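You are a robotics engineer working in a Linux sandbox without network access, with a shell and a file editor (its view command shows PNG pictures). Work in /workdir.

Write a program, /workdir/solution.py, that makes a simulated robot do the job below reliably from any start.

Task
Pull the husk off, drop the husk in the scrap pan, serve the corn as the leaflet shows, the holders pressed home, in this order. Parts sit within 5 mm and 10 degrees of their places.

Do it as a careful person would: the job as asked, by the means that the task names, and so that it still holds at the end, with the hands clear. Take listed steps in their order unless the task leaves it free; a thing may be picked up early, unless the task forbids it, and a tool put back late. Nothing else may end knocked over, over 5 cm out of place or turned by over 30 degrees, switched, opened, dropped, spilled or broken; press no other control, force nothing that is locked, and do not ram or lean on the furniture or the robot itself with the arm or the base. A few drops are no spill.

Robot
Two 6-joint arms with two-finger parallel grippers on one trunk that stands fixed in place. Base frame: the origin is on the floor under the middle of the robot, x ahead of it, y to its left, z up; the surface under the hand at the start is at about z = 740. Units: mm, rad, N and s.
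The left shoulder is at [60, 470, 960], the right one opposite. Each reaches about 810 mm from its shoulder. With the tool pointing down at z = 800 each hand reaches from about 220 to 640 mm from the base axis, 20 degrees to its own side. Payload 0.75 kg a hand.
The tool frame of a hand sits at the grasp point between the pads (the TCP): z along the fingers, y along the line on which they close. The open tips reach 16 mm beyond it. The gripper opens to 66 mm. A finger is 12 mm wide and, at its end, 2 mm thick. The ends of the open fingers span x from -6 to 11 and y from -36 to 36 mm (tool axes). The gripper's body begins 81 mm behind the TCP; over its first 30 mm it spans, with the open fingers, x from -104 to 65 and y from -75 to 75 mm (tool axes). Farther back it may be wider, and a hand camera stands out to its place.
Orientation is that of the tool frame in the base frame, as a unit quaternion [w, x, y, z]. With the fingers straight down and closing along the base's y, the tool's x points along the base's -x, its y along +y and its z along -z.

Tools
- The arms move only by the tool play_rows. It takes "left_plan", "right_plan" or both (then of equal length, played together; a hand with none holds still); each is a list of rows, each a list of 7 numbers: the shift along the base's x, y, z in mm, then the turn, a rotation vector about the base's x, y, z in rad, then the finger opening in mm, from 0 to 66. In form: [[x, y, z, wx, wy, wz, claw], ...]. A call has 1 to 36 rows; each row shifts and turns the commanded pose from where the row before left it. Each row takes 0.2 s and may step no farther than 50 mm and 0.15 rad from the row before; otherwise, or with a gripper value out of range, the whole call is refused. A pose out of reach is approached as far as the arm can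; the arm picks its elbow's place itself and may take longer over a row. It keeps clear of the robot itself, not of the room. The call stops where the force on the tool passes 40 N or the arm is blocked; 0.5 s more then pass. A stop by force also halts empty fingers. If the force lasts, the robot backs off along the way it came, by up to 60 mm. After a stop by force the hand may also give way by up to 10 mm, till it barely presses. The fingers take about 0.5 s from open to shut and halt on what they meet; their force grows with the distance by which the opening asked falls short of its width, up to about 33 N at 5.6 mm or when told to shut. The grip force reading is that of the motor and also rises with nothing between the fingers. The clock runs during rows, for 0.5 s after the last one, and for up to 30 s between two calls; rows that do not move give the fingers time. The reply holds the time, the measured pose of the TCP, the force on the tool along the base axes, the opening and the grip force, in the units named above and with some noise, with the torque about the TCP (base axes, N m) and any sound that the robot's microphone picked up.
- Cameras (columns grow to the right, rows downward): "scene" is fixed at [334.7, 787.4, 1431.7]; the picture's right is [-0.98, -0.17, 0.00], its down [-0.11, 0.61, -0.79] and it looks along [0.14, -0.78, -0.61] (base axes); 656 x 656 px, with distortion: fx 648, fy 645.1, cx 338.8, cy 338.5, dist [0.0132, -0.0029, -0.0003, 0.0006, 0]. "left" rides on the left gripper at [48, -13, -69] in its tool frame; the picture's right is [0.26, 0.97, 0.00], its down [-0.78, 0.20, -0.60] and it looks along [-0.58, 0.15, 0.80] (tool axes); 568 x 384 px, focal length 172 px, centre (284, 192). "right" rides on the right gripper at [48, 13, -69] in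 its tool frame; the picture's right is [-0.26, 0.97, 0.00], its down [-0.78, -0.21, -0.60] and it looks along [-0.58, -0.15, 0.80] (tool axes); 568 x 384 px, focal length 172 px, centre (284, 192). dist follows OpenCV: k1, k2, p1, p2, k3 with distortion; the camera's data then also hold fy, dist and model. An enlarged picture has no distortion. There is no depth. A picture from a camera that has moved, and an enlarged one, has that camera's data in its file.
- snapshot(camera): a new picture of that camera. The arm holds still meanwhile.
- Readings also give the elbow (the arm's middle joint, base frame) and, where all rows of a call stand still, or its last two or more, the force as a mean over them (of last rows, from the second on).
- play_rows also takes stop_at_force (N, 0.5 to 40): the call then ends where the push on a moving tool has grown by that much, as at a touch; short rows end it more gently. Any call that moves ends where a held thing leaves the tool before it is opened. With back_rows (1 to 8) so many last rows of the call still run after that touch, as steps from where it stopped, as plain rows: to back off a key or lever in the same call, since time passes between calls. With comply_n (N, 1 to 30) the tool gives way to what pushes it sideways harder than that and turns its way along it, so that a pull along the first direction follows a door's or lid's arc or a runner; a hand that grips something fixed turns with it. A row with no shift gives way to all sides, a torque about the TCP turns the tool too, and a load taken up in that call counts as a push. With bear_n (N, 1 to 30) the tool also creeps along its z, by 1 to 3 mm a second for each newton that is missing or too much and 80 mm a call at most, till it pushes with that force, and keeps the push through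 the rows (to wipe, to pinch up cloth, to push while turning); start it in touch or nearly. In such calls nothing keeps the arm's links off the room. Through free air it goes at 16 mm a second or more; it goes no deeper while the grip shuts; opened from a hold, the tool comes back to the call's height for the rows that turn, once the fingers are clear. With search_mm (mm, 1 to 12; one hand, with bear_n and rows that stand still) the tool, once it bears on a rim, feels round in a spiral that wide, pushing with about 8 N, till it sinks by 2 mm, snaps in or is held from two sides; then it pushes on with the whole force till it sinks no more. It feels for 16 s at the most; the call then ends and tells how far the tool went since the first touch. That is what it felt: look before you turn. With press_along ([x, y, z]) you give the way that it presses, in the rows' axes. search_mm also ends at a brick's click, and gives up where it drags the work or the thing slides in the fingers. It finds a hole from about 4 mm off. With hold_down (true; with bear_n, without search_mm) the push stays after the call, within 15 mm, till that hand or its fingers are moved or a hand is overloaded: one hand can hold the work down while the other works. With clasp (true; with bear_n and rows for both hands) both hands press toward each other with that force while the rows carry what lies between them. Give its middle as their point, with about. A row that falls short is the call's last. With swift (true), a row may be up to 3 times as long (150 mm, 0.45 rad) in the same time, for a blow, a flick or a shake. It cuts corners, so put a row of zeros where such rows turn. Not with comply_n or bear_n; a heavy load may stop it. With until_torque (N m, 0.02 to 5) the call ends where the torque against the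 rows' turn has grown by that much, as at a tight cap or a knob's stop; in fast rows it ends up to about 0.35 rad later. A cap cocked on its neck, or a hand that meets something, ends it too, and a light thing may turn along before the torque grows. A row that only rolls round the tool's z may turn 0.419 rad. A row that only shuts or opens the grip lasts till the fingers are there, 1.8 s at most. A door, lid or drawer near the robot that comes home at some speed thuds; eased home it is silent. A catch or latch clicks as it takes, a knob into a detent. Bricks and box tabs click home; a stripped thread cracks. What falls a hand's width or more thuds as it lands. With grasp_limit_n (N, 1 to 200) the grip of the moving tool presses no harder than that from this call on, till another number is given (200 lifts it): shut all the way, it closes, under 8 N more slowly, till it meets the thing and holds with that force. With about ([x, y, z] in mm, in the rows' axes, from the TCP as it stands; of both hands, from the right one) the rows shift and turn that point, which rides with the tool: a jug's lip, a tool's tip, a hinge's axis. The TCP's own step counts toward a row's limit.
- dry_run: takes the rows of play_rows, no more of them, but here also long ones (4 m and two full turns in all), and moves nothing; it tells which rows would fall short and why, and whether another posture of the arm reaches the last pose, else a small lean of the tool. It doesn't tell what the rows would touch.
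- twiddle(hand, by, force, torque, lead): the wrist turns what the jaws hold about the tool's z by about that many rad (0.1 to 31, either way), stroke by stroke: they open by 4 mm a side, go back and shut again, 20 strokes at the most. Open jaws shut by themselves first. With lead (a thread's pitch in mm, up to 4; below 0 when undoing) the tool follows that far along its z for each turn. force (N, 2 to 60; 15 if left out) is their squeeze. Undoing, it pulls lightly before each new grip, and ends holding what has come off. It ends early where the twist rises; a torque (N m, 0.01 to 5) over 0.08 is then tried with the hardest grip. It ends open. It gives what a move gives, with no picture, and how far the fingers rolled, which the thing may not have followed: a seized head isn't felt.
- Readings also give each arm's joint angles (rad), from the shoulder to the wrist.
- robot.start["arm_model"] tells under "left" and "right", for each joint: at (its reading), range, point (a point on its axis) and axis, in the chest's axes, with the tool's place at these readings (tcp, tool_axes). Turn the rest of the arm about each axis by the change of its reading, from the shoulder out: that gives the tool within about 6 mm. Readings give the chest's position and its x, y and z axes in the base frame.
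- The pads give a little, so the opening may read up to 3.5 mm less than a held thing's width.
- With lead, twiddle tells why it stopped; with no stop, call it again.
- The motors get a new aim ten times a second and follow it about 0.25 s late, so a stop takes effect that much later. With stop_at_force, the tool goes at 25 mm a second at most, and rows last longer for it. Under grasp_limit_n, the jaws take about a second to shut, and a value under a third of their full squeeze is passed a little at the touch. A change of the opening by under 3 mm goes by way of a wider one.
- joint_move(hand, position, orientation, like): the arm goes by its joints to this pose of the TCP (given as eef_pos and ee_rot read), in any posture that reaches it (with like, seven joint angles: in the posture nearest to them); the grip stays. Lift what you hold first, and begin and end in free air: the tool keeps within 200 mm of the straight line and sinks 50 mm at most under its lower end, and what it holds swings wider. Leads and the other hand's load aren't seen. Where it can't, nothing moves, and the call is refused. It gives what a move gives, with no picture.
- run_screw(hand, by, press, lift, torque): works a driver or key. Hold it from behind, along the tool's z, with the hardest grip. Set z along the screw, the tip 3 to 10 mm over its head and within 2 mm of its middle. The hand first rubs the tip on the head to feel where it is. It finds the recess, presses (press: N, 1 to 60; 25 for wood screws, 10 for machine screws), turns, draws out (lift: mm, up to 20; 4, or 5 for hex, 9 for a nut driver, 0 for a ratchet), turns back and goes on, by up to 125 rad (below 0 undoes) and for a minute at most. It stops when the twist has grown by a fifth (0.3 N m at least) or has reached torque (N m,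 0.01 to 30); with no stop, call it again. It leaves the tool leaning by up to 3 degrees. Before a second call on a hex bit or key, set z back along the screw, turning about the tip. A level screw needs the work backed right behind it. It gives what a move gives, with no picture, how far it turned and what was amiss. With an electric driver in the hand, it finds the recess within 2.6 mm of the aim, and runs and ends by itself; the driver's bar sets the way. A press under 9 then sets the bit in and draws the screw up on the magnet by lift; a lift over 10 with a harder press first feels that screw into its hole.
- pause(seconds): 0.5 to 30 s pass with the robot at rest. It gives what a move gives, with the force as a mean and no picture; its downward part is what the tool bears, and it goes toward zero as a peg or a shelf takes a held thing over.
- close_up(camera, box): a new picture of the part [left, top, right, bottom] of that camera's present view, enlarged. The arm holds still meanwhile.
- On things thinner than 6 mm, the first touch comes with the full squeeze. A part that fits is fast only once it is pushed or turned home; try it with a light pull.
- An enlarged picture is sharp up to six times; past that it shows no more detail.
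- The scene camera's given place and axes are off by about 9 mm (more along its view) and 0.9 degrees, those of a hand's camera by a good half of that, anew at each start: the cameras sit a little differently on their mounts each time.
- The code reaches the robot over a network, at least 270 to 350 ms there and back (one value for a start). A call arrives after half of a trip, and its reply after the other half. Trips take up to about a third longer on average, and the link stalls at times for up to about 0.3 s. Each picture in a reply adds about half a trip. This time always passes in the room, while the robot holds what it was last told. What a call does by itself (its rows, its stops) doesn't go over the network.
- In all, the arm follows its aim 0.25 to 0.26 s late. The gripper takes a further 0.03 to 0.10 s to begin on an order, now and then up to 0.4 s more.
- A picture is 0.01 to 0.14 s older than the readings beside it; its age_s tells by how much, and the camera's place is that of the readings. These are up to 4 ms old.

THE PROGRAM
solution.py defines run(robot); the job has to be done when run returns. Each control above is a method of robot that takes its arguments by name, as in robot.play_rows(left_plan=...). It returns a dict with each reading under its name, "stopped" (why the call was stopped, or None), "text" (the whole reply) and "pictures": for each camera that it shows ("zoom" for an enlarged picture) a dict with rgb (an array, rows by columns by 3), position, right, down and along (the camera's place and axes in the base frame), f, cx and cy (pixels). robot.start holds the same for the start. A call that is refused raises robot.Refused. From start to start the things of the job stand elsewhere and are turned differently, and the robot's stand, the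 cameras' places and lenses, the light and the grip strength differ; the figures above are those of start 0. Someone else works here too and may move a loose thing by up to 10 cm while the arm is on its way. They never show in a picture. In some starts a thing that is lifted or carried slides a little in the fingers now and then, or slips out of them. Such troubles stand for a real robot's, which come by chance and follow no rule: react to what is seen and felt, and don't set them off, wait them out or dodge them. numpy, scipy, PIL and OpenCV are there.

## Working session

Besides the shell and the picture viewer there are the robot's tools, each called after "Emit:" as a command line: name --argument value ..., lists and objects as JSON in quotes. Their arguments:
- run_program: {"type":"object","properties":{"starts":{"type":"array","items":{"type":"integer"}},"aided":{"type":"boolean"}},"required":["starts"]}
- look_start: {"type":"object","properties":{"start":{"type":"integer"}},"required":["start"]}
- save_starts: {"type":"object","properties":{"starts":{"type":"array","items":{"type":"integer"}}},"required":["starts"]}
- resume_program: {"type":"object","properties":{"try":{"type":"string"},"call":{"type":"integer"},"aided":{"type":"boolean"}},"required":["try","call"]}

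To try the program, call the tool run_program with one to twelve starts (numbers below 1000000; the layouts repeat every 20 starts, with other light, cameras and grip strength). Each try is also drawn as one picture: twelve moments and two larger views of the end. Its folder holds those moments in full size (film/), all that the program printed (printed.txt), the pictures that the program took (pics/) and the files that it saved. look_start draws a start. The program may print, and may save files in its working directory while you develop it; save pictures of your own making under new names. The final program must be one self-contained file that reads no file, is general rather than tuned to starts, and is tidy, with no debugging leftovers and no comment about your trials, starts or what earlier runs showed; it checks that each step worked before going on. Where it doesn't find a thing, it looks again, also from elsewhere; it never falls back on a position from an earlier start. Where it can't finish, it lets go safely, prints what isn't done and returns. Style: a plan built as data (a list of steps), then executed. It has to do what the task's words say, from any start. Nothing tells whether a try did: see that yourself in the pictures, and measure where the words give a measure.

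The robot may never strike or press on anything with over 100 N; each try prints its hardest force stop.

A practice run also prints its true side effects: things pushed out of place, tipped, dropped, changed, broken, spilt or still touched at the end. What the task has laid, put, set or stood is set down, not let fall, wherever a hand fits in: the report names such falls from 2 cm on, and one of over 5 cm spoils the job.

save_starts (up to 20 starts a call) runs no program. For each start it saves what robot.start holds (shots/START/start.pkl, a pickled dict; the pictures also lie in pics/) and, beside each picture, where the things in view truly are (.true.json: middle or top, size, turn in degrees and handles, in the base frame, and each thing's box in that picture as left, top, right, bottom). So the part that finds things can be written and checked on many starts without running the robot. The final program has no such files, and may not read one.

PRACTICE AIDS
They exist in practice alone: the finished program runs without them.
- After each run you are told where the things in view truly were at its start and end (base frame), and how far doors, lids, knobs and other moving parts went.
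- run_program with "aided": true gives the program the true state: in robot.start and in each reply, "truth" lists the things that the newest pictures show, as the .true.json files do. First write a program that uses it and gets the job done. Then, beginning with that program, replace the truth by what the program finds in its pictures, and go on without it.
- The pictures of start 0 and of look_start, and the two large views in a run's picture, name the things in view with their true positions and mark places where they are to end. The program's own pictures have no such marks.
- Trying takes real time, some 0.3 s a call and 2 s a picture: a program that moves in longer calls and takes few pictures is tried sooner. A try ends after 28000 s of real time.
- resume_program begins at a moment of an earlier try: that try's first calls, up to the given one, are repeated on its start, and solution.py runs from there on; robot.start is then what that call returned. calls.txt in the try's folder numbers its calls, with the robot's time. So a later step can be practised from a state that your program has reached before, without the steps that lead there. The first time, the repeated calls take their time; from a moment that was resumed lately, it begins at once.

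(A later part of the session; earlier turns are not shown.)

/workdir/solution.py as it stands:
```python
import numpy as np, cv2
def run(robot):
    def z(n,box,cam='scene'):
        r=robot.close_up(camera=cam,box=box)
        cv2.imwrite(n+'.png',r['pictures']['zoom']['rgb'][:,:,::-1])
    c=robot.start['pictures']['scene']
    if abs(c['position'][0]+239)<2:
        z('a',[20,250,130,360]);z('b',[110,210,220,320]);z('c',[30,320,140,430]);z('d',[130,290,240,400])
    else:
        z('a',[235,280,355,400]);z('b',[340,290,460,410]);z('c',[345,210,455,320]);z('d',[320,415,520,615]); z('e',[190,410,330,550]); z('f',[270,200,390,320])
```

Emit:
run_program --starts '[3,0]'

```text
start 3: the program ran to its end; ended at 2 s after 4 calls; force stops 0; side effects: none; picture: runs/003_start3/film.png
truly, at the start (base frame, mm): husk middle [330.0, 315.0, 778.0], turned -91.0 degrees; scrap pan inside top [530.0, -290.0, 744.0], turned 90.0 degrees; corn server middle [455.0, 18.0, 749.0], turned -100.0 degrees; trimmed cob middle [330.0, 248.0, 778.0], turned 91.0 degrees; trimmed cob middle [407.0, 257.0, 774.0], turned -95.0 degrees; trimmed cob middle [484.0, 257.0, 774.0], turned -95.0 degrees; trimmed cob middle [561.0, 257.0, 774.0], turned -96.0 degrees; butter crock middle [374.0, -391.0, 770.0], turned -94.0 degrees; corn holder middle [362.0, -187.0, 786.0], turned -94.0 degrees; corn holder middle [360.0, -233.0, 786.0], turned -94.0 degrees; corn holder middle [357.0, -278.0, 786.0], turned -94.0 degrees; corn holder middle [354.0, -324.0, 786.0], turned -94.0 degrees; corn holder middle [410.0, -190.0, 786.0], turned -94.0 degrees; corn holder middle [408.0, -236.0, 786.0], turned -94.0 degrees; corn holder middle [405.0, -281.0, 786.0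], turned -94.0 degrees; corn holder middle [402.0, -327.0, 786.0], turned -94.0 degrees
truly, at the end (base frame, mm): husk middle [330.0, 315.0, 778.0], turned -91.0 degrees; scrap pan inside top [530.0, -290.0, 744.0], turned 90.0 degrees; corn server middle [455.0, 18.0, 749.0], turned -100.0 degrees; trimmed cob middle [330.0, 248.0, 778.0], turned 91.0 degrees; trimmed cob middle [407.0, 257.0, 774.0], turned -95.0 degrees; trimmed cob middle [484.0, 257.0, 774.0], turned -95.0 degrees; trimmed cob middle [561.0, 257.0, 774.0], turned -96.0 degrees; butter crock middle [374.0, -391.0, 770.0], turned -94.0 degrees; corn holder middle [362.0, -187.0, 786.0], turned -94.0 degrees; corn holder middle [360.0, -233.0, 786.0], turned -94.0 degrees; corn holder middle [357.0, -278.0, 786.0], turned -94.0 degrees; corn holder middle [354.0, -324.0, 786.0], turned -94.0 degrees; corn holder middle [410.0, -190.0, 786.0], turned -94.0 degrees; corn holder middle [408.0, -236.0, 786.0], turned -94.0 degrees; corn holder middle [405.0, -281.0, 786.0], turned -94.0 degrees; corn holder middle [402.0, -327.0, 786.0], turned -94.0 degrees

start 0: the program ran to its end; ended at 3 s after 6 calls; force stops 0; side effects: none; picture: runs/003_start0/film.png
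truly, at the start (base frame, mm): husk middle [330.0, 315.0, 778.0], turned -91.0 degrees; scrap pan inside top [529.0, -292.0, 744.0], turned 90.0 degrees; corn server middle [456.0, -31.0, 749.0], turned -87.0 degrees; trimmed cob middle [330.0, 248.0, 778.0], turned 91.0 degrees; trimmed cob middle [407.0, 257.0, 774.0], turned -95.0 degrees; trimmed cob middle [484.0, 257.0, 774.0], turned -95.0 degrees; trimmed cob middle [561.0, 257.0, 774.0], turned -96.0 degrees; butter crock middle [373.0, -386.0, 770.0], turned -94.0 degrees; corn holder middle [364.0, -182.0, 786.0], turned -94.0 degrees; corn holder middle [360.0, -228.0, 786.0], turned -94.0 degrees; corn holder middle [357.0, -274.0, 786.0], turned -94.0 degrees; corn holder middle [354.0, -319.0, 786.0], turned -94.0 degrees; corn holder middle [412.0, -185.0, 786.0], turned -94.0 degrees; corn holder middle [408.0, -231.0, 786.0], turned -94.0 degrees; corn holder middle [405.0, -277.0, 786.0], turned -94.0 degrees; corn holder middle [402.0, -323.0, 786.0], turned -94.0 degrees
truly, at the end (base frame, mm): husk middle [330.0, 315.0, 778.0], turned -91.0 degrees; scrap pan inside top [529.0, -292.0, 744.0], turned 90.0 degrees; corn server middle [456.0, -31.0, 749.0], turned -87.0 degrees; trimmed cob middle [330.0, 248.0, 778.0], turned 91.0 degrees; trimmed cob middle [407.0, 257.0, 774.0], turned -95.0 degrees; trimmed cob middle [484.0, 257.0, 774.0], turned -95.0 degrees; trimmed cob middle [561.0, 257.0, 774.0], turned -96.0 degrees; butter crock middle [373.0, -386.0, 770.0], turned -94.0 degrees; corn holder middle [364.0, -182.0, 786.0], turned -94.0 degrees; corn holder middle [360.0, -228.0, 786.0], turned -94.0 degrees; corn holder middle [357.0, -274.0, 786.0], turned -94.0 degrees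; corn holder middle [354.0, -319.0, 786.0], turned -94.0 degrees; corn holder middle [412.0, -185.0, 786.0], turned -94.0 degrees; corn holder middle [408.0, -231.0, 786.0], turned -94.0 degrees; corn holder middle [405.0, -277.0, 786.0], turned -94.0 degrees; corn holder middle [402.0, -323.0, 786.0], turned -94.0 degrees
```

```bash
cd /workdir; ls runs; cat > dev/mont.py <<'E'
import sys,cv2,numpy as np
# usage: mont.py out cols scale files...
out,cols,sc=sys.argv[1],int(sys.argv[2]),float(sys.argv[3])
ims=[cv2.imread(f) for f in sys.argv[4:]]
ims=[cv2.resize(i,None,fx=sc,fy=sc,interpolation=cv2.INTER_AREA if sc<1 else cv2.INTER_CUBIC) for i in ims]
H=max(i.shape[0] for i in ims);W=max(i.shape[1] for i in ims)
rows=(len(ims)+cols-1)//cols
M=np.zeros((rows*H,cols*W,3),np.uint8)
for k,i in enumerate(ims):
    y,x=k//cols*H,k%cols*W
    M[y:y+i.shape[0],x:x+i.shape[1]]=i
    cv2.putText(M,sys.argv[4+k].split('/')[-1][:-4],(x+3,y+14),0,0.45,(255,0,255),1)
cv2.imwrite(out,M)
E
python3 dev/mont.py dev/m1.png 2 1 runs/003_start3/[a-d].png;python3 dev/mont.py dev/m2.png 3 0.9 runs/004_start0/[a-f].png
```

```text
002_start3
003_start0
003_start3[ WARN:0@0.007] global loadsave.cpp:275 findDecoder imread_('runs/004_start0/[a-f].png'): can't open/read file: check file path/integrity
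Traceback (most recent call last):
  File "/workdir/dev/mont.py", line 5, in <module>
    ims=[cv2.resize(i,None,fx=sc,fy=sc,interpolation=cv2.INTER_AREA if sc<1 else cv2.INTER_CUBIC) for i in ims]
         ~~~~~~~~~~^^^^^^^^^^^^^^^^^^^^^^^^^^^^^^^^^^^^^^^^^^^^^^^^^^^^^^^^^^^^^^^^^^^^^^^^^^^^^^
cv2.error: OpenCV(4.12.0) /io/opencv/modules/imgproc/src/resize.cpp:4208: error: (-215:Assertion failed) !ssize.empty() in function 'resize'
```

View /workdir/dev/m1.png

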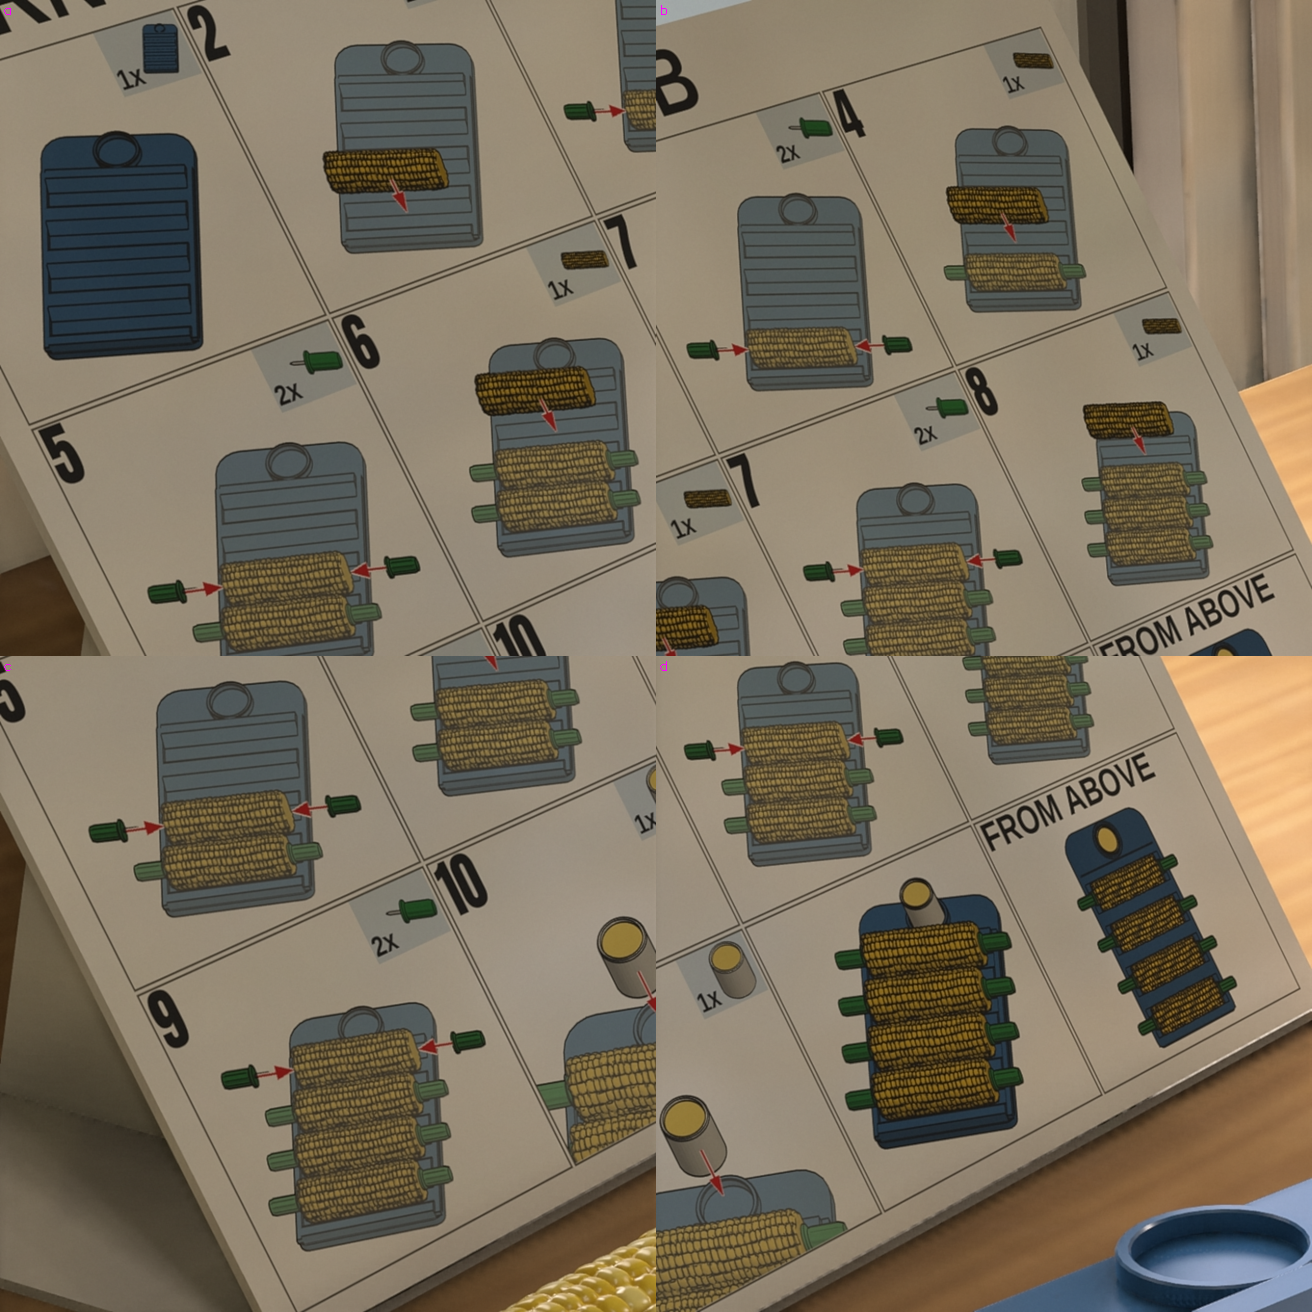

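View /workdir/dev/m2.png

```text
The path /workdir/dev/m2.png does not exist. Please provide a valid path.
```

```bash
cd /workdir; python3 dev/mont.py dev/m2.png 3 0.9 runs/003_start0/[a-f].png
```

```text
(no output)
```

View /workdir/dev/m2.png

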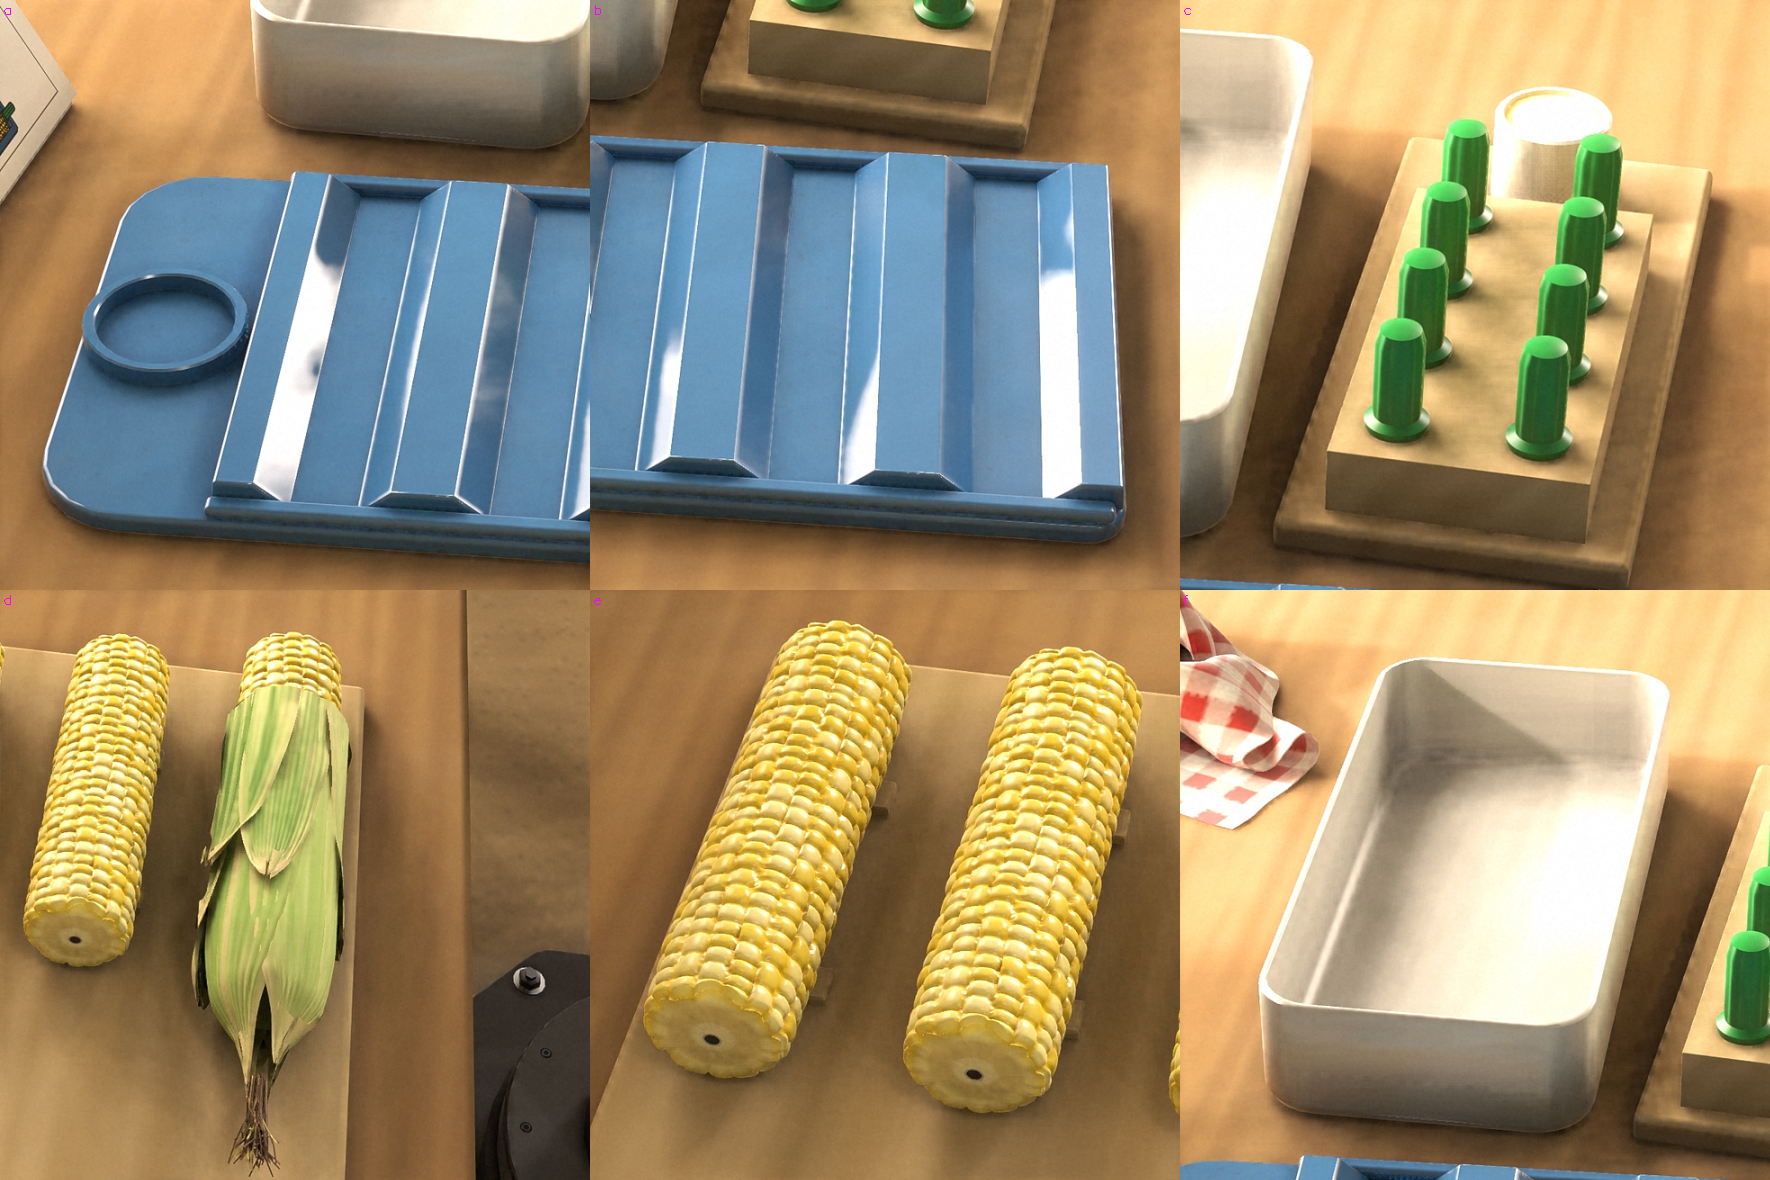

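```bash
cd /workdir; cat > dev/base0.py <<'E'
import numpy as np, cv2, pickle, time
from scipy.spatial.transform import Rotation as Rot
A=lambda *a: np.array(a,float)
def rv(v): return Rot.from_rotvec(np.asarray(v,float)).as_matrix()
def Rx(a): return rv([a,0,0])
def Ry(a): return rv([0,a,0])
def Rz(a): return rv([0,0,a])
def logR(R): return Rot.from_matrix(R).as_rotvec()
def q2R(q): return Rot.from_quat([q[1],q[2],q[3],q[0]]).as_matrix()
def R2q(R):
    q=Rot.from_matrix(R).as_quat(); return [float(q[3]),float(q[0]),float(q[1]),float(q[2])]
D=np.pi/180
DOWN=Ry(np.pi)
SH={'left':A(60,470,960),'right':A(60,-470,960)}
SG={'left':-1,'right':1}
LIM=np.array([[-3.054,3.054],[-1.815,1.221],[0,0],[0.035,3.106],[-3.054,3.054],[-1.832,2.199],[-3.054,3.054]])
def fk(h,q):
    s=SG[h]
    R1=Rz(s*q[0]); e=SH[h]+R1@Ry(q[1])@A(59.55,0,300)
    R3=R1@Ry(q[1]+q[3]); w=e+R3@A(0,0,300)
    R=R3@Rz(s*q[4])@Ry(q[5])@Rz(s*q[6])
    return w+R@A(0,0,199.7),R,e,w
def ik(h,p,R):
    s=SG[h]; w=p-R[:,2]*199.7-SH[h]
    a=np.arctan2(w[1],w[0]); r=np.hypot(w[0],w[1]); d=np.linalg.norm(w)
    L1=np.hypot(59.55,300); off=np.arctan2(59.55,300)
    if d>L1+300: return []
    al=np.arccos((L1**2+d*d-300**2)/(2*L1*d)); be=np.arccos((L1**2+300**2-d*d)/(2*L1*300))
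    t1=np.arctan2(r,w[2])-al; t2=t1+np.pi-be
    M=(Rz(a)@Ry(t2)).T@R
    out=[]
    for sg in (1,-1):
        q6=sg*np.arccos(np.clip(M[2,2],-1,1))
        q5=np.arctan2(sg*M[1,2],sg*M[0,2]); q7=np.arctan2(sg*M[2,1],-sg*M[2,0])
        q=A(s*a,t1-off,0,t2-t1+off,s*q5,q6,s*q7)
        if np.all(q>=LIM[:,0]-1e-9) and np.all(q<=LIM[:,1]+1e-9): out.append(q)
    return out
class Bot:
    def __init__(s,robot):
        s.r=robot; s.last=robot.start; s.cmd={}; s.grip={}; s.log=[]
        for h in SH:
            s.cmd[h]=s.pose(h); s.grip[h]=min(66.,s.last[h+'_gripper_width'])
    def pose(s,h): return A(*s.last[h+'_eef_pos']),q2R(s.last[h+'_ee_rot'])
    def rows(s,h,rows,**k):
        r=s.r.play_rows(**{h+'_plan':[[float(x) for x in row] for row in rows]},**k); s.last=r
        p,R=s.cmd[h]
        for row in rows: p=p+A(*row[:3]); R=rv(row[3:6])@R
        s.cmd[h]=(p,R); s.grip[h]=rows[-1][6]
        if r['stopped']: print('STOP',r['stopped'])
        return r
    def move(s,h,p=None,R=None,grip=None,step=30,astep=0.12,hold=0,**k):
        p0,R0=s.cmd[h]; p=p0 if p is None else np.asarray(p,float); R=R0 if R is None else R
        g=s.grip[h] if grip is None else grip
        w=logR(R@R0.T); n=int(max(1,np.ceil(np.linalg.norm(p-p0)/step),np.ceil(np.linalg.norm(w)/astep)))
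        rows=[[*(p-p0)/n,*w/n,g]]*n+[[0,0,0,0,0,0,g]]*hold
        while rows:
            r=s.rows(h,rows[:36],**k); rows=rows[36:]
            if r['stopped']: break
        return r
    def show(s,h,tag=''):
        p,R=s.pose(h); pc,Rc=s.cmd[h]
        print(tag,h[0],'t',s.last['clock'],'pos',p.round(1),'err',(p-pc).round(1),(logR(R@Rc.T)/D).round(1),'F',s.last[h+'_contact_force'],'w',s.last[h+'_gripper_width'],s.last[h+'_gripper_force'])
    def pic(s,name,cam,box=None):
        r=s.r.snapshot(camera=cam) if box is None else s.r.close_up(camera=cam,box=[int(b) for b in box])
        p=r['pictures'][cam if box is None else 'zoom']
        cv2.imwrite(name+'.png',p['rgb'][:,:,::-1])
        pickle.dump(dict(pic=p,last={k:v for k,v in s.last.items() if k not in('pictures','arm_model')},reply={k:v for k,v in r.items() if k!='pictures'}),open(name+'.pkl','wb'))
        s.truth=r.get('truth')
        return p
def proj(c,P):
    P=np.asarray(P,float)-c['position']; z=P@c['along']
    return np.stack([c['cx']+c['f']*(P@c['right'])/z,c['cy']+c.get('fy',c['f'])*(P@c['down'])/z],-1)
E
cat > dev/e1.py <<'E'
def run(robot):
    b=Bot(robot); t0=time.time()
    print(robot.start.get('truth'))
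    for h in SH:
        p,R,e,w=fk(h,robot.start[h+'_joint angles']); print(p-b.pose(h)[0], logR(R@b.pose(h)[1].T))
    h='right'
    b.move(h,[340,-60,900],DOWN); b.show(h,'arrive')
    for i in range(3): b.move(h); b.show(h,'zero')
    for ax in range(3):
        for sg in (1,-1):
            for i in range(6):
                d=np.zeros(3); d[ax]=sg*1.5
                b.move(h,b.cmd[h][0]+d); b.show(h,f'ax{ax} {sg}')
    print(time.time()-t0)
    b.pic('a1',h); print(b.truth); print(time.time()-t0)
    b.move(h,[440,-60,900],DOWN); b.show(h);b.pic('a2',h)
    b.move(h,[400,-100,880],Rz(90*D)@DOWN); b.show(h);b.pic('a3',h)
    b.pic('a3z',h,[142,0,426,192])
    c=robot.start['pictures']['scene']; u=proj(c,b.pose(h)[0]+A(0,0,60))
    b.pic('s1','scene',[u[0]-90,u[1]-90,u[0]+90,u[1]+90])
    b.move(h,[400,-100,880],DOWN); b.pic('s2','scene',[u[0]-90,u[1]-90,u[0]+90,u[1]+90])
    b.move(h,grip=0,hold=3); b.show(h); b.pic('a4',h); b.pic('a4z',h,[220,130,380,240])
    print(b.last['text'])
    print(time.time()-t0)
E
cat dev/base0.py dev/e1.py > solution.py
```

```text
(no output)
```

Emit:
run_program --starts '[0]' --aided true

```text
start 0: the program ran to its end; ended at 58 s after 52 calls; force stops 0; side effects: none; picture: runs/004_start0/film.png
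truly, at the start (base frame, mm): husk middle [330.0, 315.0, 778.0], turned -91.0 degrees; scrap pan inside top [529.0, -292.0, 744.0], turned 90.0 degrees; corn server middle [456.0, -31.0, 749.0], turned -87.0 degrees; trimmed cob middle [330.0, 248.0, 778.0], turned 91.0 degrees; trimmed cob middle [407.0, 257.0, 774.0], turned -95.0 degrees; trimmed cob middle [484.0, 257.0, 774.0], turned -95.0 degrees; trimmed cob middle [561.0, 257.0, 774.0], turned -96.0 degrees; butter crock middle [373.0, -386.0, 770.0], turned -94.0 degrees; corn holder middle [364.0, -182.0, 786.0], turned -94.0 degrees; corn holder middle [360.0, -228.0, 786.0], turned -94.0 degrees; corn holder middle [357.0, -274.0, 786.0], turned -94.0 degrees; corn holder middle [354.0, -319.0, 786.0], turned -94.0 degrees; corn holder middle [412.0, -185.0, 786.0], turned -94.0 degrees; corn holder middle [408.0, -231.0, 786.0], turned -94.0 degrees; corn holder middle [405.0, -277.0, 786.0], turned -94.0 degrees; corn holder middle [402.0, -323.0, 786.0], turned -94.0 degrees
truly, at the end (base frame, mm): husk middle [330.0, 315.0, 778.0], turned -91.0 degrees; scrap pan inside top [529.0, -292.0, 744.0], turned 90.0 degrees; corn server middle [456.0, -31.0, 749.0], turned -87.0 degrees; trimmed cob middle [330.0, 248.0, 778.0], turned 91.0 degrees; trimmed cob middle [407.0, 257.0, 774.0], turned -95.0 degrees; trimmed cob middle [484.0, 257.0, 774.0], turned -95.0 degrees; trimmed cob middle [561.0, 257.0, 774.0], turned -96.0 degrees; butter crock middle [373.0, -386.0, 770.0], turned -94.0 degrees; corn holder middle [364.0, -182.0, 786.0], turned -94.0 degrees; corn holder middle [360.0, -228.0, 786.0], turned -94.0 degrees; corn holder middle [357.0, -274.0, 786.0], turned -94.0 degrees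; corn holder middle [354.0, -319.0, 786.0], turned -94.0 degrees; corn holder middle [412.0, -185.0, 786.0], turned -94.0 degrees; corn holder middle [408.0, -231.0, 786.0], turned -94.0 degrees; corn holder middle [405.0, -277.0, 786.0], turned -94.0 degrees; corn holder middle [402.0, -323.0, 786.0], turned -94.0 degrees
name': 'butter crock', 'centre': [373.0, -386.0, 770.0], 'size': [44.0, 44.0, 36.0], 'yaw': -94.0, 'tilt': 0, 'foot_top_z': [752.0, 788.0]}, {'name': 'corn holder', 'centre': [364.0, -182.0, 786.0], 'size': [22.0, 22.0, 60.0], 'yaw': -94.0, 'tilt': 0, 'foot_top_z': [756.0, 816.0]}, {'name': 'corn holder', 'centre': [360.0, -228.0, 786.0], 'size': [22.0, 22.0, 60.0], 'yaw': -94.0, 'tilt': 0, 'foot_top_z': [756.0, 816.0]}, {'name': 'corn holder', 'centre': [357.0, -274.0, 786.0], 'size': [22.0, 22.0, 60.0], 'yaw': -94.0, 'tilt': 0, 'foot_top_z': [756.0, 816.0]}, {'name': 'corn holder', 'centre': [354.0, -319.0, 786.0], 'size': [22.0, 22.0, 60.0], 'yaw': -94.0, 'tilt': 0, 'foot_top_z': [756.0, 816.0]}, {'name': 'corn holder', 'centre': [412.0, -185.0, 786.0], 'size': [22.0, 22.0, 60.0], 'yaw': -94.0, 'tilt': 0, 'foot_top_z': [756.0, 816.0]}, {'name': 'corn holder', 'centre': [408.0, -231.0, 786.0], 'size': [22.0, 22.0, 60.0], 'yaw': -94.0, 'tilt': 0, 'foot_top_z': [756.0, 816.0]}, {'name': 'corn holder', 'centre': [405.0, -277.0, 786.0], 'size': [22.0, 22.0, 60.0], 'yaw': -94.0, 'tilt': 0, 'foot_top_z': [756.0, 816.0]}, {'name': 'corn holder', 'centre': [402.0, -323.0, 786.0], 'size': [22.0, 22.0, 60.0], 'yaw': -94.0, 'tilt': 0, 'foot_top_z': [756.0, 816.0]}]
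53.268588066101074
 r t 44.9 pos [437.  -63.7 895.5] err [-3.  -3.7 -4.5] [-0.3  0.1 -0.3] F [-4.3, -6.0, -0.7] w 66.0 0.1
 r t 49.0 pos [ 396.6 -101.3  869.9] err [ -3.4  -1.3 -10.1] [-0.7  2.3 -0.3] F [4.7, 5.6, -1.2] w 66.0 0.1
 r t 56.9 pos [ 398.6 -104.5  870.1] err [-1.4 -4.5 -9.9] [-0.7  0.5 -0.2] F [4.8, 5.6, -1.3] w 0.0 24.9
clock: 56.9
left_eef_pos: [285.7, 43.2, 1039.5]
left_ee_rot: [-0.005, 0.003, 1.0, 0.009]
left_contact_force: [-0.1, 0.1, 1.1]
left_mean force: [-0.04, -0.24, 0.05]
left_wrist_torque: [-0.03, 0.0, -0.07]
left_gripper_width: 66.0
left_gripper_force: 0.0
left_joint angles: [1.084, 0.473, 0.0, 0.965, 0.002, 1.726, 1.079]
left_elbow: [149.0, 302.1, 1200.0]
right_eef_pos: [398.6, -104.5, 870.1]
right_ee_rot: [-0.004, 0.002, 1.0, -0.006]
right_contact_force: [4.8, 5.6, -1.3]
right_mean force: [4.04, 3.8, -1.07]
right_wrist_torque: [-0.02, 0.05, 0.03]
right_gripper_width: 0.0
right_gripper_force: 24.9
right_joint angles: [0.824, 0.604, 0.0, 1.319, -0.002, 1.232, 0.827]
right_elbow: [209.1, -309.1, 1173.1]
right joints allow a turn about the tool's z of: [2.094, -3.84]
chest position: [0.0, 0.1, 960.2]
chest axes: [[1.0, 0.0, 0.0], [0.0, 1.0, 0.0], [0.0, 0.0, 1.0]]
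75.57341933250427
```

```bash
cd /workdir; d=$(ls -d runs/* | tail -1); cut -c1-330 $d/printed.txt; python3 dev/mont.py dev/m1.png 3 1 $d/a?.png $d/a?z.png;  python3 dev/mont.py dev/m2.png 2 1 $d/s?.png
```

```text
[{'name': 'husk', 'centre': [330.0, 315.0, 778.0], 'size': [53.0, 53.0, 204.0], 'yaw': -91.0, 'tilt': 90, 'foot_top_z': [752.0, 805.0]}, {'name': 'scrap pan inside', 'top': [529.0, -292.0, 744.0], 'size': [260.0, 112.0], 'yaw': 90.0}, {'name': 'corn server', 'centre': [456.0, -31.0, 749.0], 'size': [184.0, 324.0, 18.0], 'yaw': -
[-0.36941336 -0.16257768  0.23509148] [ 0.00060902  0.0012306  -0.00128032]
[ 0.14156584 -0.06912107 -0.37233651] [-1.04804036e-03  1.93156642e-03 -5.17686565e-06]
arrive r t 2.3 pos [338.3 -65.7 899.5] err [-1.7 -5.7 -0.5] [-0.7  0.2 -0. ] F [-2.7, -5.8, -0.1] w 66.0 0.1
zero r t 3.3 pos [338.8 -65.4 899.3] err [-1.2 -5.4 -0.7] [-0.6  0.2 -0. ] F [-2.7, -4.5, 0.3] w 66.0 0.1
zero r t 4.3 pos [338.8 -65.3 899.4] err [-1.2 -5.3 -0.6] [-0.6  0.2 -0. ] F [-3.4, -4.5, 0.0] w 66.0 0.1
zero r t 5.4 pos [338.9 -65.1 899.5] err [-1.1 -5.1 -0.5] [-0.6  0.2 -0. ] F [-3.0, -3.9, 0.9] w 66.0 0.1
ax0 1 r t 6.4 pos [339.  -64.5 899.2] err [-2.5 -4.5 -0.8] [-0.5  0.2 -0. ] F [-3.5, -5.9, -0.9] w 66.0 0.1
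ax0 1 r t 7.4 pos [339.1 -64.5 898.4] err [-3.9 -4.5 -1.6] [-0.6  0.2 -0. ] F [-3.1, -4.1, -0.5] w 66.0 0.0
ax0 1 r t 8.5 pos [340.4 -62.6 898.1] err [-4.1 -2.6 -1.9] [-0.5  0.1 -0. ] F [-4.3, -5.4, -0.7] w 66.0 0.1
ax0 1 r t 9.5 pos [341.9 -62.7 898.2] err [-4.1 -2.7 -1.8] [-0.5  0.1 -0.1] F [-3.7, -5.2, -0.5] w 66.0 0.1
ax0 1 r t 10.5 pos [343.4 -63.2 898. ] err [-4.1 -3.2 -2. ] [-0.5  0.1 -0.1] F [-3.8, -5.5, -0.9] w 66.0 0.0
ax0 1 r t 11.6 pos [344.8 -62.3 897.7] err [-4.2 -2.3 -2.3] [-0.5  0.1 -0.1] F [-5.3, -5.9, -0.6] w 66.0 0.1
ax0 -1 r t 12.6 pos [345.1 -62.3 897.8] err [-2.4 -2.3 -2.2] [-0.5  0.1 -0.1] F [-1.1, -1.1, 0.1] w 66.0 0.1
ax0 -1 r t 13.6 pos [345.2 -62.3 897.8] err [-0.8 -2.3 -2.2] [-0.5  0.1 -0.1] F [-1.3, -1.8, 0.8] w 66.0 0.1
ax0 -1 r t 14.7 pos [345.3 -62.1 897.7] err [ 0.8 -2.1 -2.3] [-0.5  0.1 -0.1] F [2.5, 2.4, 0.6] w 66.0 0.1
ax0 -1 r t 15.7 pos [344.5 -62.9 895.9] err [ 1.5 -2.9 -4.1] [-0.5  0.2 -0.2] F [2.4, 3.6, -0.2] w 66.0 0.1
ax0 -1 r t 16.7 pos [343.7 -62.9 894.7] err [ 2.2 -2.9 -5.3] [-0.6  0.2 -0.2] F [2.3, 3.4, 0.1] w 66.0 0.0
ax0 -1 r t 17.8 pos [341.5 -63.7 892.7] err [ 1.5 -3.7 -7.3] [-0.8  0.3 -0.2] F [4.8, 5.4, 0.5] w 66.0 0.2
ax1 1 r t 18.9 pos [340.3 -62.7 892.7] err [ 0.3 -4.2 -7.3] [-0.8  0.3 -0.1] F [0.9, 0.7, -1.0] w 66.0 0.2
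ax1 1 r t 19.9 pos [340.2 -62.7 892.8] err [ 0.2 -5.7 -7.2] [-0.8  0.3 -0.1] F [-1.1, -2.4, -1.3] w 66.0 0.0
ax1 1 r t 20.9 pos [339.4 -61.1 894.6] err [-0.6 -5.6 -5.4] [-0.7  0.3 -0.1] F [-2.2, -4.2, -0.1] w 66.0 0.1
ax1 1 r t 22.0 pos [339.9 -60.2 895.8] err [-0.1 -6.2 -4.2] [-0.6  0.2 -0.1] F [-3.4, -5.4, -0.6] w 66.0 0.0
ax1 1 r t 23.0 pos [340.4 -57.8 898. ] err [ 0.4 -5.3 -2. ] [-0.5  0.1 -0.1] F [-4.0, -4.4, -0.8] w 66.0 0.0
ax1 1 r t 24.0 pos [340.3 -56.5 897.4] err [ 0.3 -5.5 -2.6] [-0.5  0.1 -0.1] F [-3.3, -6.2, -0.2] w 66.0 0.1
ax1 -1 r t 25.1 pos [340.3 -56.3 897.4] err [ 0.3 -3.8 -2.6] [-0.5  0.1 -0.1] F [-0.4, -0.3, -0.1] w 66.0 0.0
ax1 -1 r t 26.1 pos [340.4 -56.1 897.4] err [ 0.4 -2.1 -2.6] [-0.3  0.1 -0.1] F [1.1, 2.7, 0.1] w 66.0 0.0
ax1 -1 r t 27.1 pos [339.7 -56.9 895.6] err [-0.3 -1.4 -4.4] [-0.5  0.1 -0.1] F [2.5, 3.2, 0.6] w 66.0 0.0
ax1 -1 r t 28.2 pos [339.  -58.5 893.2] err [-1.  -1.5 -6.8] [-0.7  0.3 -0.1] F [2.8, 4.6, -0.3] w 66.0 0.0
ax1 -1 r t 29.2 pos [338.3 -59.3 891.8] err [-1.7 -0.8 -8.2] [-0.9  0.5 -0.1] F [3.8, 3.9, -0.1] w 66.0 0.0
ax1 -1 r t 30.2 pos [337.2 -60.9 889.4] err [ -2.8  -0.9 -10.6] [-1.1  0.5 -0.1] F [5.1, 6.2, -1.2] w 66.0 0.1
ax2 1 r t 31.3 pos [337.2 -60.9 890.1] err [ -2.8  -0.9 -11.4] [-1.   0.5 -0.1] F [3.3, 5.3, -1.2] w 66.0 0.0
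ax2 1 r t 32.3 pos [336.8 -61.8 891.1] err [ -3.2  -1.8 -11.9] [-1.3  0.6 -0.1] F [1.8, 3.9, -1.3] w 66.0 0.2
ax2 1 r t 33.3 pos [336.7 -62.1 892. ] err [ -3.3  -2.1 -12.5] [-1.3  0.6 -0.1] F [2.3, 3.6, -2.5] w 66.0 0.1
ax2 1 r t 34.5 pos [336.1 -62.9 892.4] err [ -3.9  -2.9 -13.6] [-1.4  0.8 -0.1] F [1.4, 2.5, -1.7] w 66.0 0.1
ax2 1 r t 35.5 pos [336.6 -62.4 894.7] err [ -3.4  -2.4 -12.8] [-1.1  0.5 -0.1] F [1.3, 3.1, -1.1] w 66.0 0.1
ax2 1 r t 36.5 pos [336.1 -62.9 895.4] err [ -3.9  -2.9 -13.6] [-1.3  0.6 -0.1] F [0.4, 1.9, -3.0] w 66.0 0.0
ax2 -1 r t 37.5 pos [336.3 -62.7 895.7] err [ -3.7  -2.7 -11.8] [-1.1  0.6 -0.1] F [1.8, 3.0, -1.6] w 66.0 0.0
ax2 -1 r t 38.6 pos [336.5 -62.5 895.9] err [ -3.5  -2.5 -10.1] [-1.1  0.5 -0.1] F [2.3, 1.4, -2.0] w 66.0 0.0
ax2 -1 r t 39.6 pos [337.2 -61.6 895.9] err [-2.8 -1.6 -8.6] [-0.8  0.3 -0.1] F [3.1, 4.8, -0.5] w 66.0 0.2
ax2 -1 r t 40.7 pos [337.5 -60.9 896. ] err [-2.5 -0.9 -7. ] [-0.6  0.2 -0.1] F [1.6, 4.3, -0.2] w 66.0 0.2
ax2 -1 r t 41.7 pos [337.6 -61.3 894.6] err [-2.4 -1.3 -6.9] [-0.5  0.2 -0.1] F [2.7, 4.5, 0.5] w 66.0 0.1
ax2 -1 r t 42.7 pos [337.7 -61.2 894.3] err [-2.3 -1.2 -5.7] [-0.5  0.1 -0.1] F [3.0, 4.8, -0.8] w 66.0 0.0
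52.084506034851074
[{'name': 'husk', 'centre': [330.0, 315.0, 778.0], 'size': [53.0, 53.0, 204.0], 'yaw': -91.0, 'tilt': 90, 'foot_top_z': [752.0, 805.0]}, {'name': 'scrap pan inside', 'top': [529.0, -292.0, 744.0], 'size': [260.0, 112.0], 'yaw': 90.0}, {'name': 'corn server', 'centre': [456.0, -31.0, 749.0], 'size': [184.0, 324.0, 18.0], 'yaw': -
53.268588066101074
 r t 44.9 pos [437.  -63.7 895.5] err [-3.  -3.7 -4.5] [-0.3  0.1 -0.3] F [-4.3, -6.0, -0.7] w 66.0 0.1
 r t 49.0 pos [ 396.6 -101.3  869.9] err [ -3.4  -1.3 -10.1] [-0.7  2.3 -0.3] F [4.7, 5.6, -1.2] w 66.0 0.1
 r t 56.9 pos [ 398.6 -104.5  870.1] err [-1.4 -4.5 -9.9] [-0.7  0.5 -0.2] F [4.8, 5.6, -1.3] w 0.0 24.9
clock: 56.9
left_eef_pos: [285.7, 43.2, 1039.5]
left_ee_rot: [-0.005, 0.003, 1.0, 0.009]
left_contact_force: [-0.1, 0.1, 1.1]
left_mean force: [-0.04, -0.24, 0.05]
left_wrist_torque: [-0.03, 0.0, -0.07]
left_gripper_width: 66.0
left_gripper_force: 0.0
left_joint angles: [1.084, 0.473, 0.0, 0.965, 0.002, 1.726, 1.079]
left_elbow: [149.0, 302.1, 1200.0]
right_eef_pos: [398.6, -104.5, 870.1]
right_ee_rot: [-0.004, 0.002, 1.0, -0.006]
right_contact_force: [4.8, 5.6, -1.3]
right_mean force: [4.04, 3.8, -1.07]
right_wrist_torque: [-0.02, 0.05, 0.03]
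right_gripper_width: 0.0
right_gripper_force: 24.9
right_joint angles: [0.824, 0.604, 0.0, 1.319, -0.002, 1.232, 0.827]
right_elbow: [209.1, -309.1, 1173.1]
right joints allow a turn about the tool's z of: [2.094, -3.84]
chest position: [0.0, 0.1, 960.2]
chest axes: [[1.0, 0.0, 0.0], [0.0, 1.0, 0.0], [0.0, 0.0, 1.0]]
75.57341933250427
```

View /workdir/dev/m1.png

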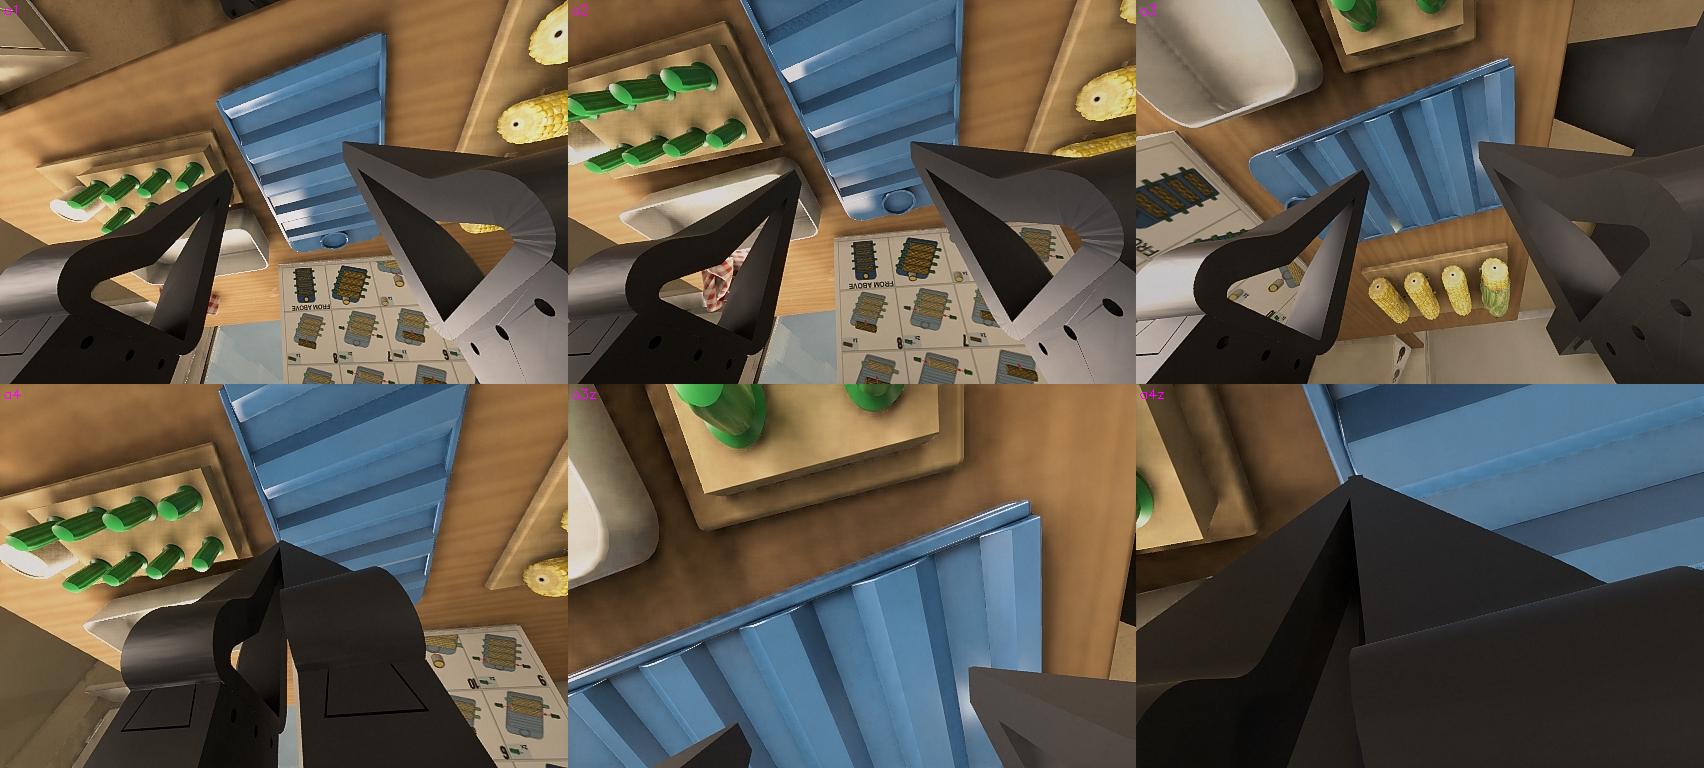

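View /workdir/dev/m2.png

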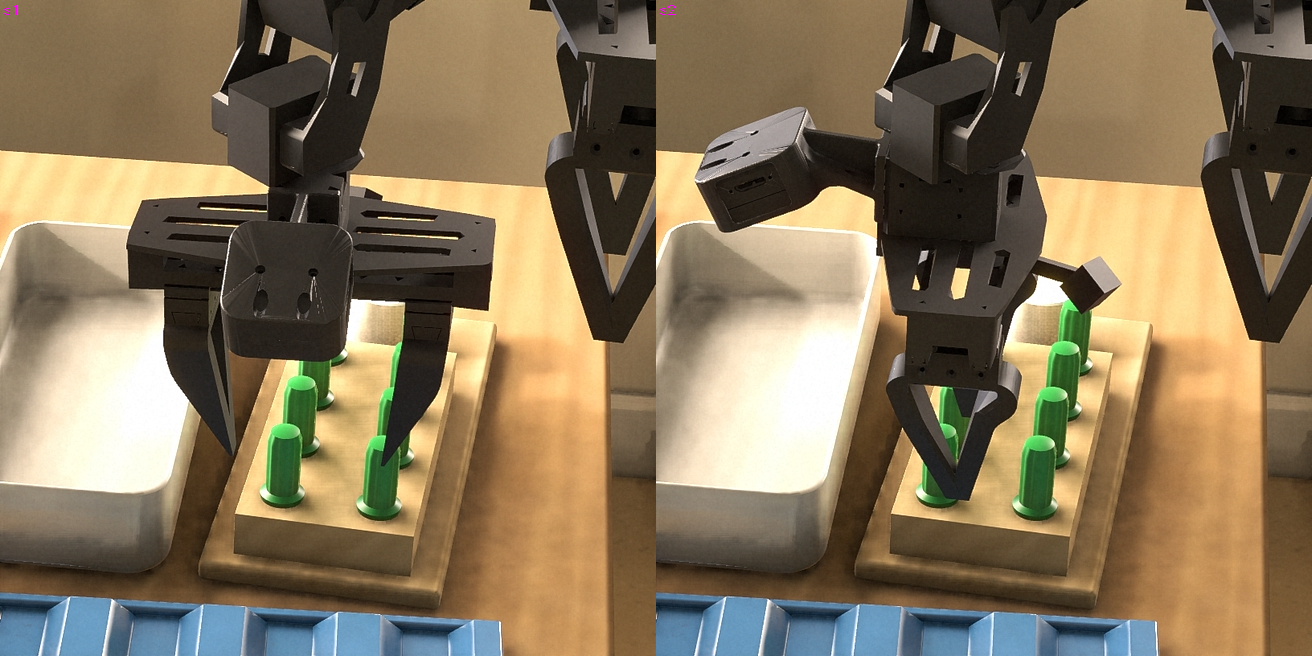

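```bash
cd /workdir; cat > dev/util.py <<'E'
import sys; sys.path.insert(0,'/workdir/dev')
from base0 import *
import json,glob
def loadpic(f):
    c=json.load(open(f.replace('.png','.json')))
    for k in('position','right','down','along'): c[k]=np.array(c[k])
    c['rgb']=cv2.imread(f)[:,:,::-1].copy(); return c
def rect(c,org,yaw,z,ur,vr,s):
    u=np.arange(ur[0],ur[1],1/s); v=np.arange(vr[1],vr[0],-1/s)
    U,V=np.meshgrid(u,v); P=np.stack([U,V,0*U],-1)@Rz(yaw).T+A(org[0],org[1],z)
    q=proj(c,P).astype(np.float32)
    return cv2.remap(c['rgb'],q[...,0]-.5,q[...,1]-.5,cv2.INTER_CUBIC)
def grid(im,ur,vr,s,st=10):
    im=im.copy()
    for u in range(int(np.ceil(ur[0]/st)*st),int(ur[1]),st):
        x=int((u-ur[0])*s); cv2.line(im,(x,0),(x,8),(255,0,0),1); cv2.putText(im,str(u),(x-10,20),0,.35,(255,0,0),1)
    for v in range(int(np.ceil(vr[0]/st)*st),int(vr[1]),st):
        y=int((vr[1]-v)*s); cv2.line(im,(0,y),(8,y),(255,0,0),1); cv2.putText(im,str(v),(10,y+4),0,.35,(255,0,0),1)
    return im
E
cd dev; python3 -c "
from util import *
fs=sorted(glob.glob('../runs/003_start0/pics/*zoom.png'))
a,b=loadpic(fs[0]),loadpic(fs[1])
ur,vr=(-190,190),(-130,130)
A1=rect(a,(456,-31),3*D,758,ur,vr,4);B1=rect(b,(456,-31),3*D,758,ur,vr,4)
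im=np.where(A1.sum(2,keepdims=True)>0,A1,B1)
cv2.imwrite('m1.png',grid(im,ur,vr,4)[:,:,::-1])
"
```

```text
(no output)
```

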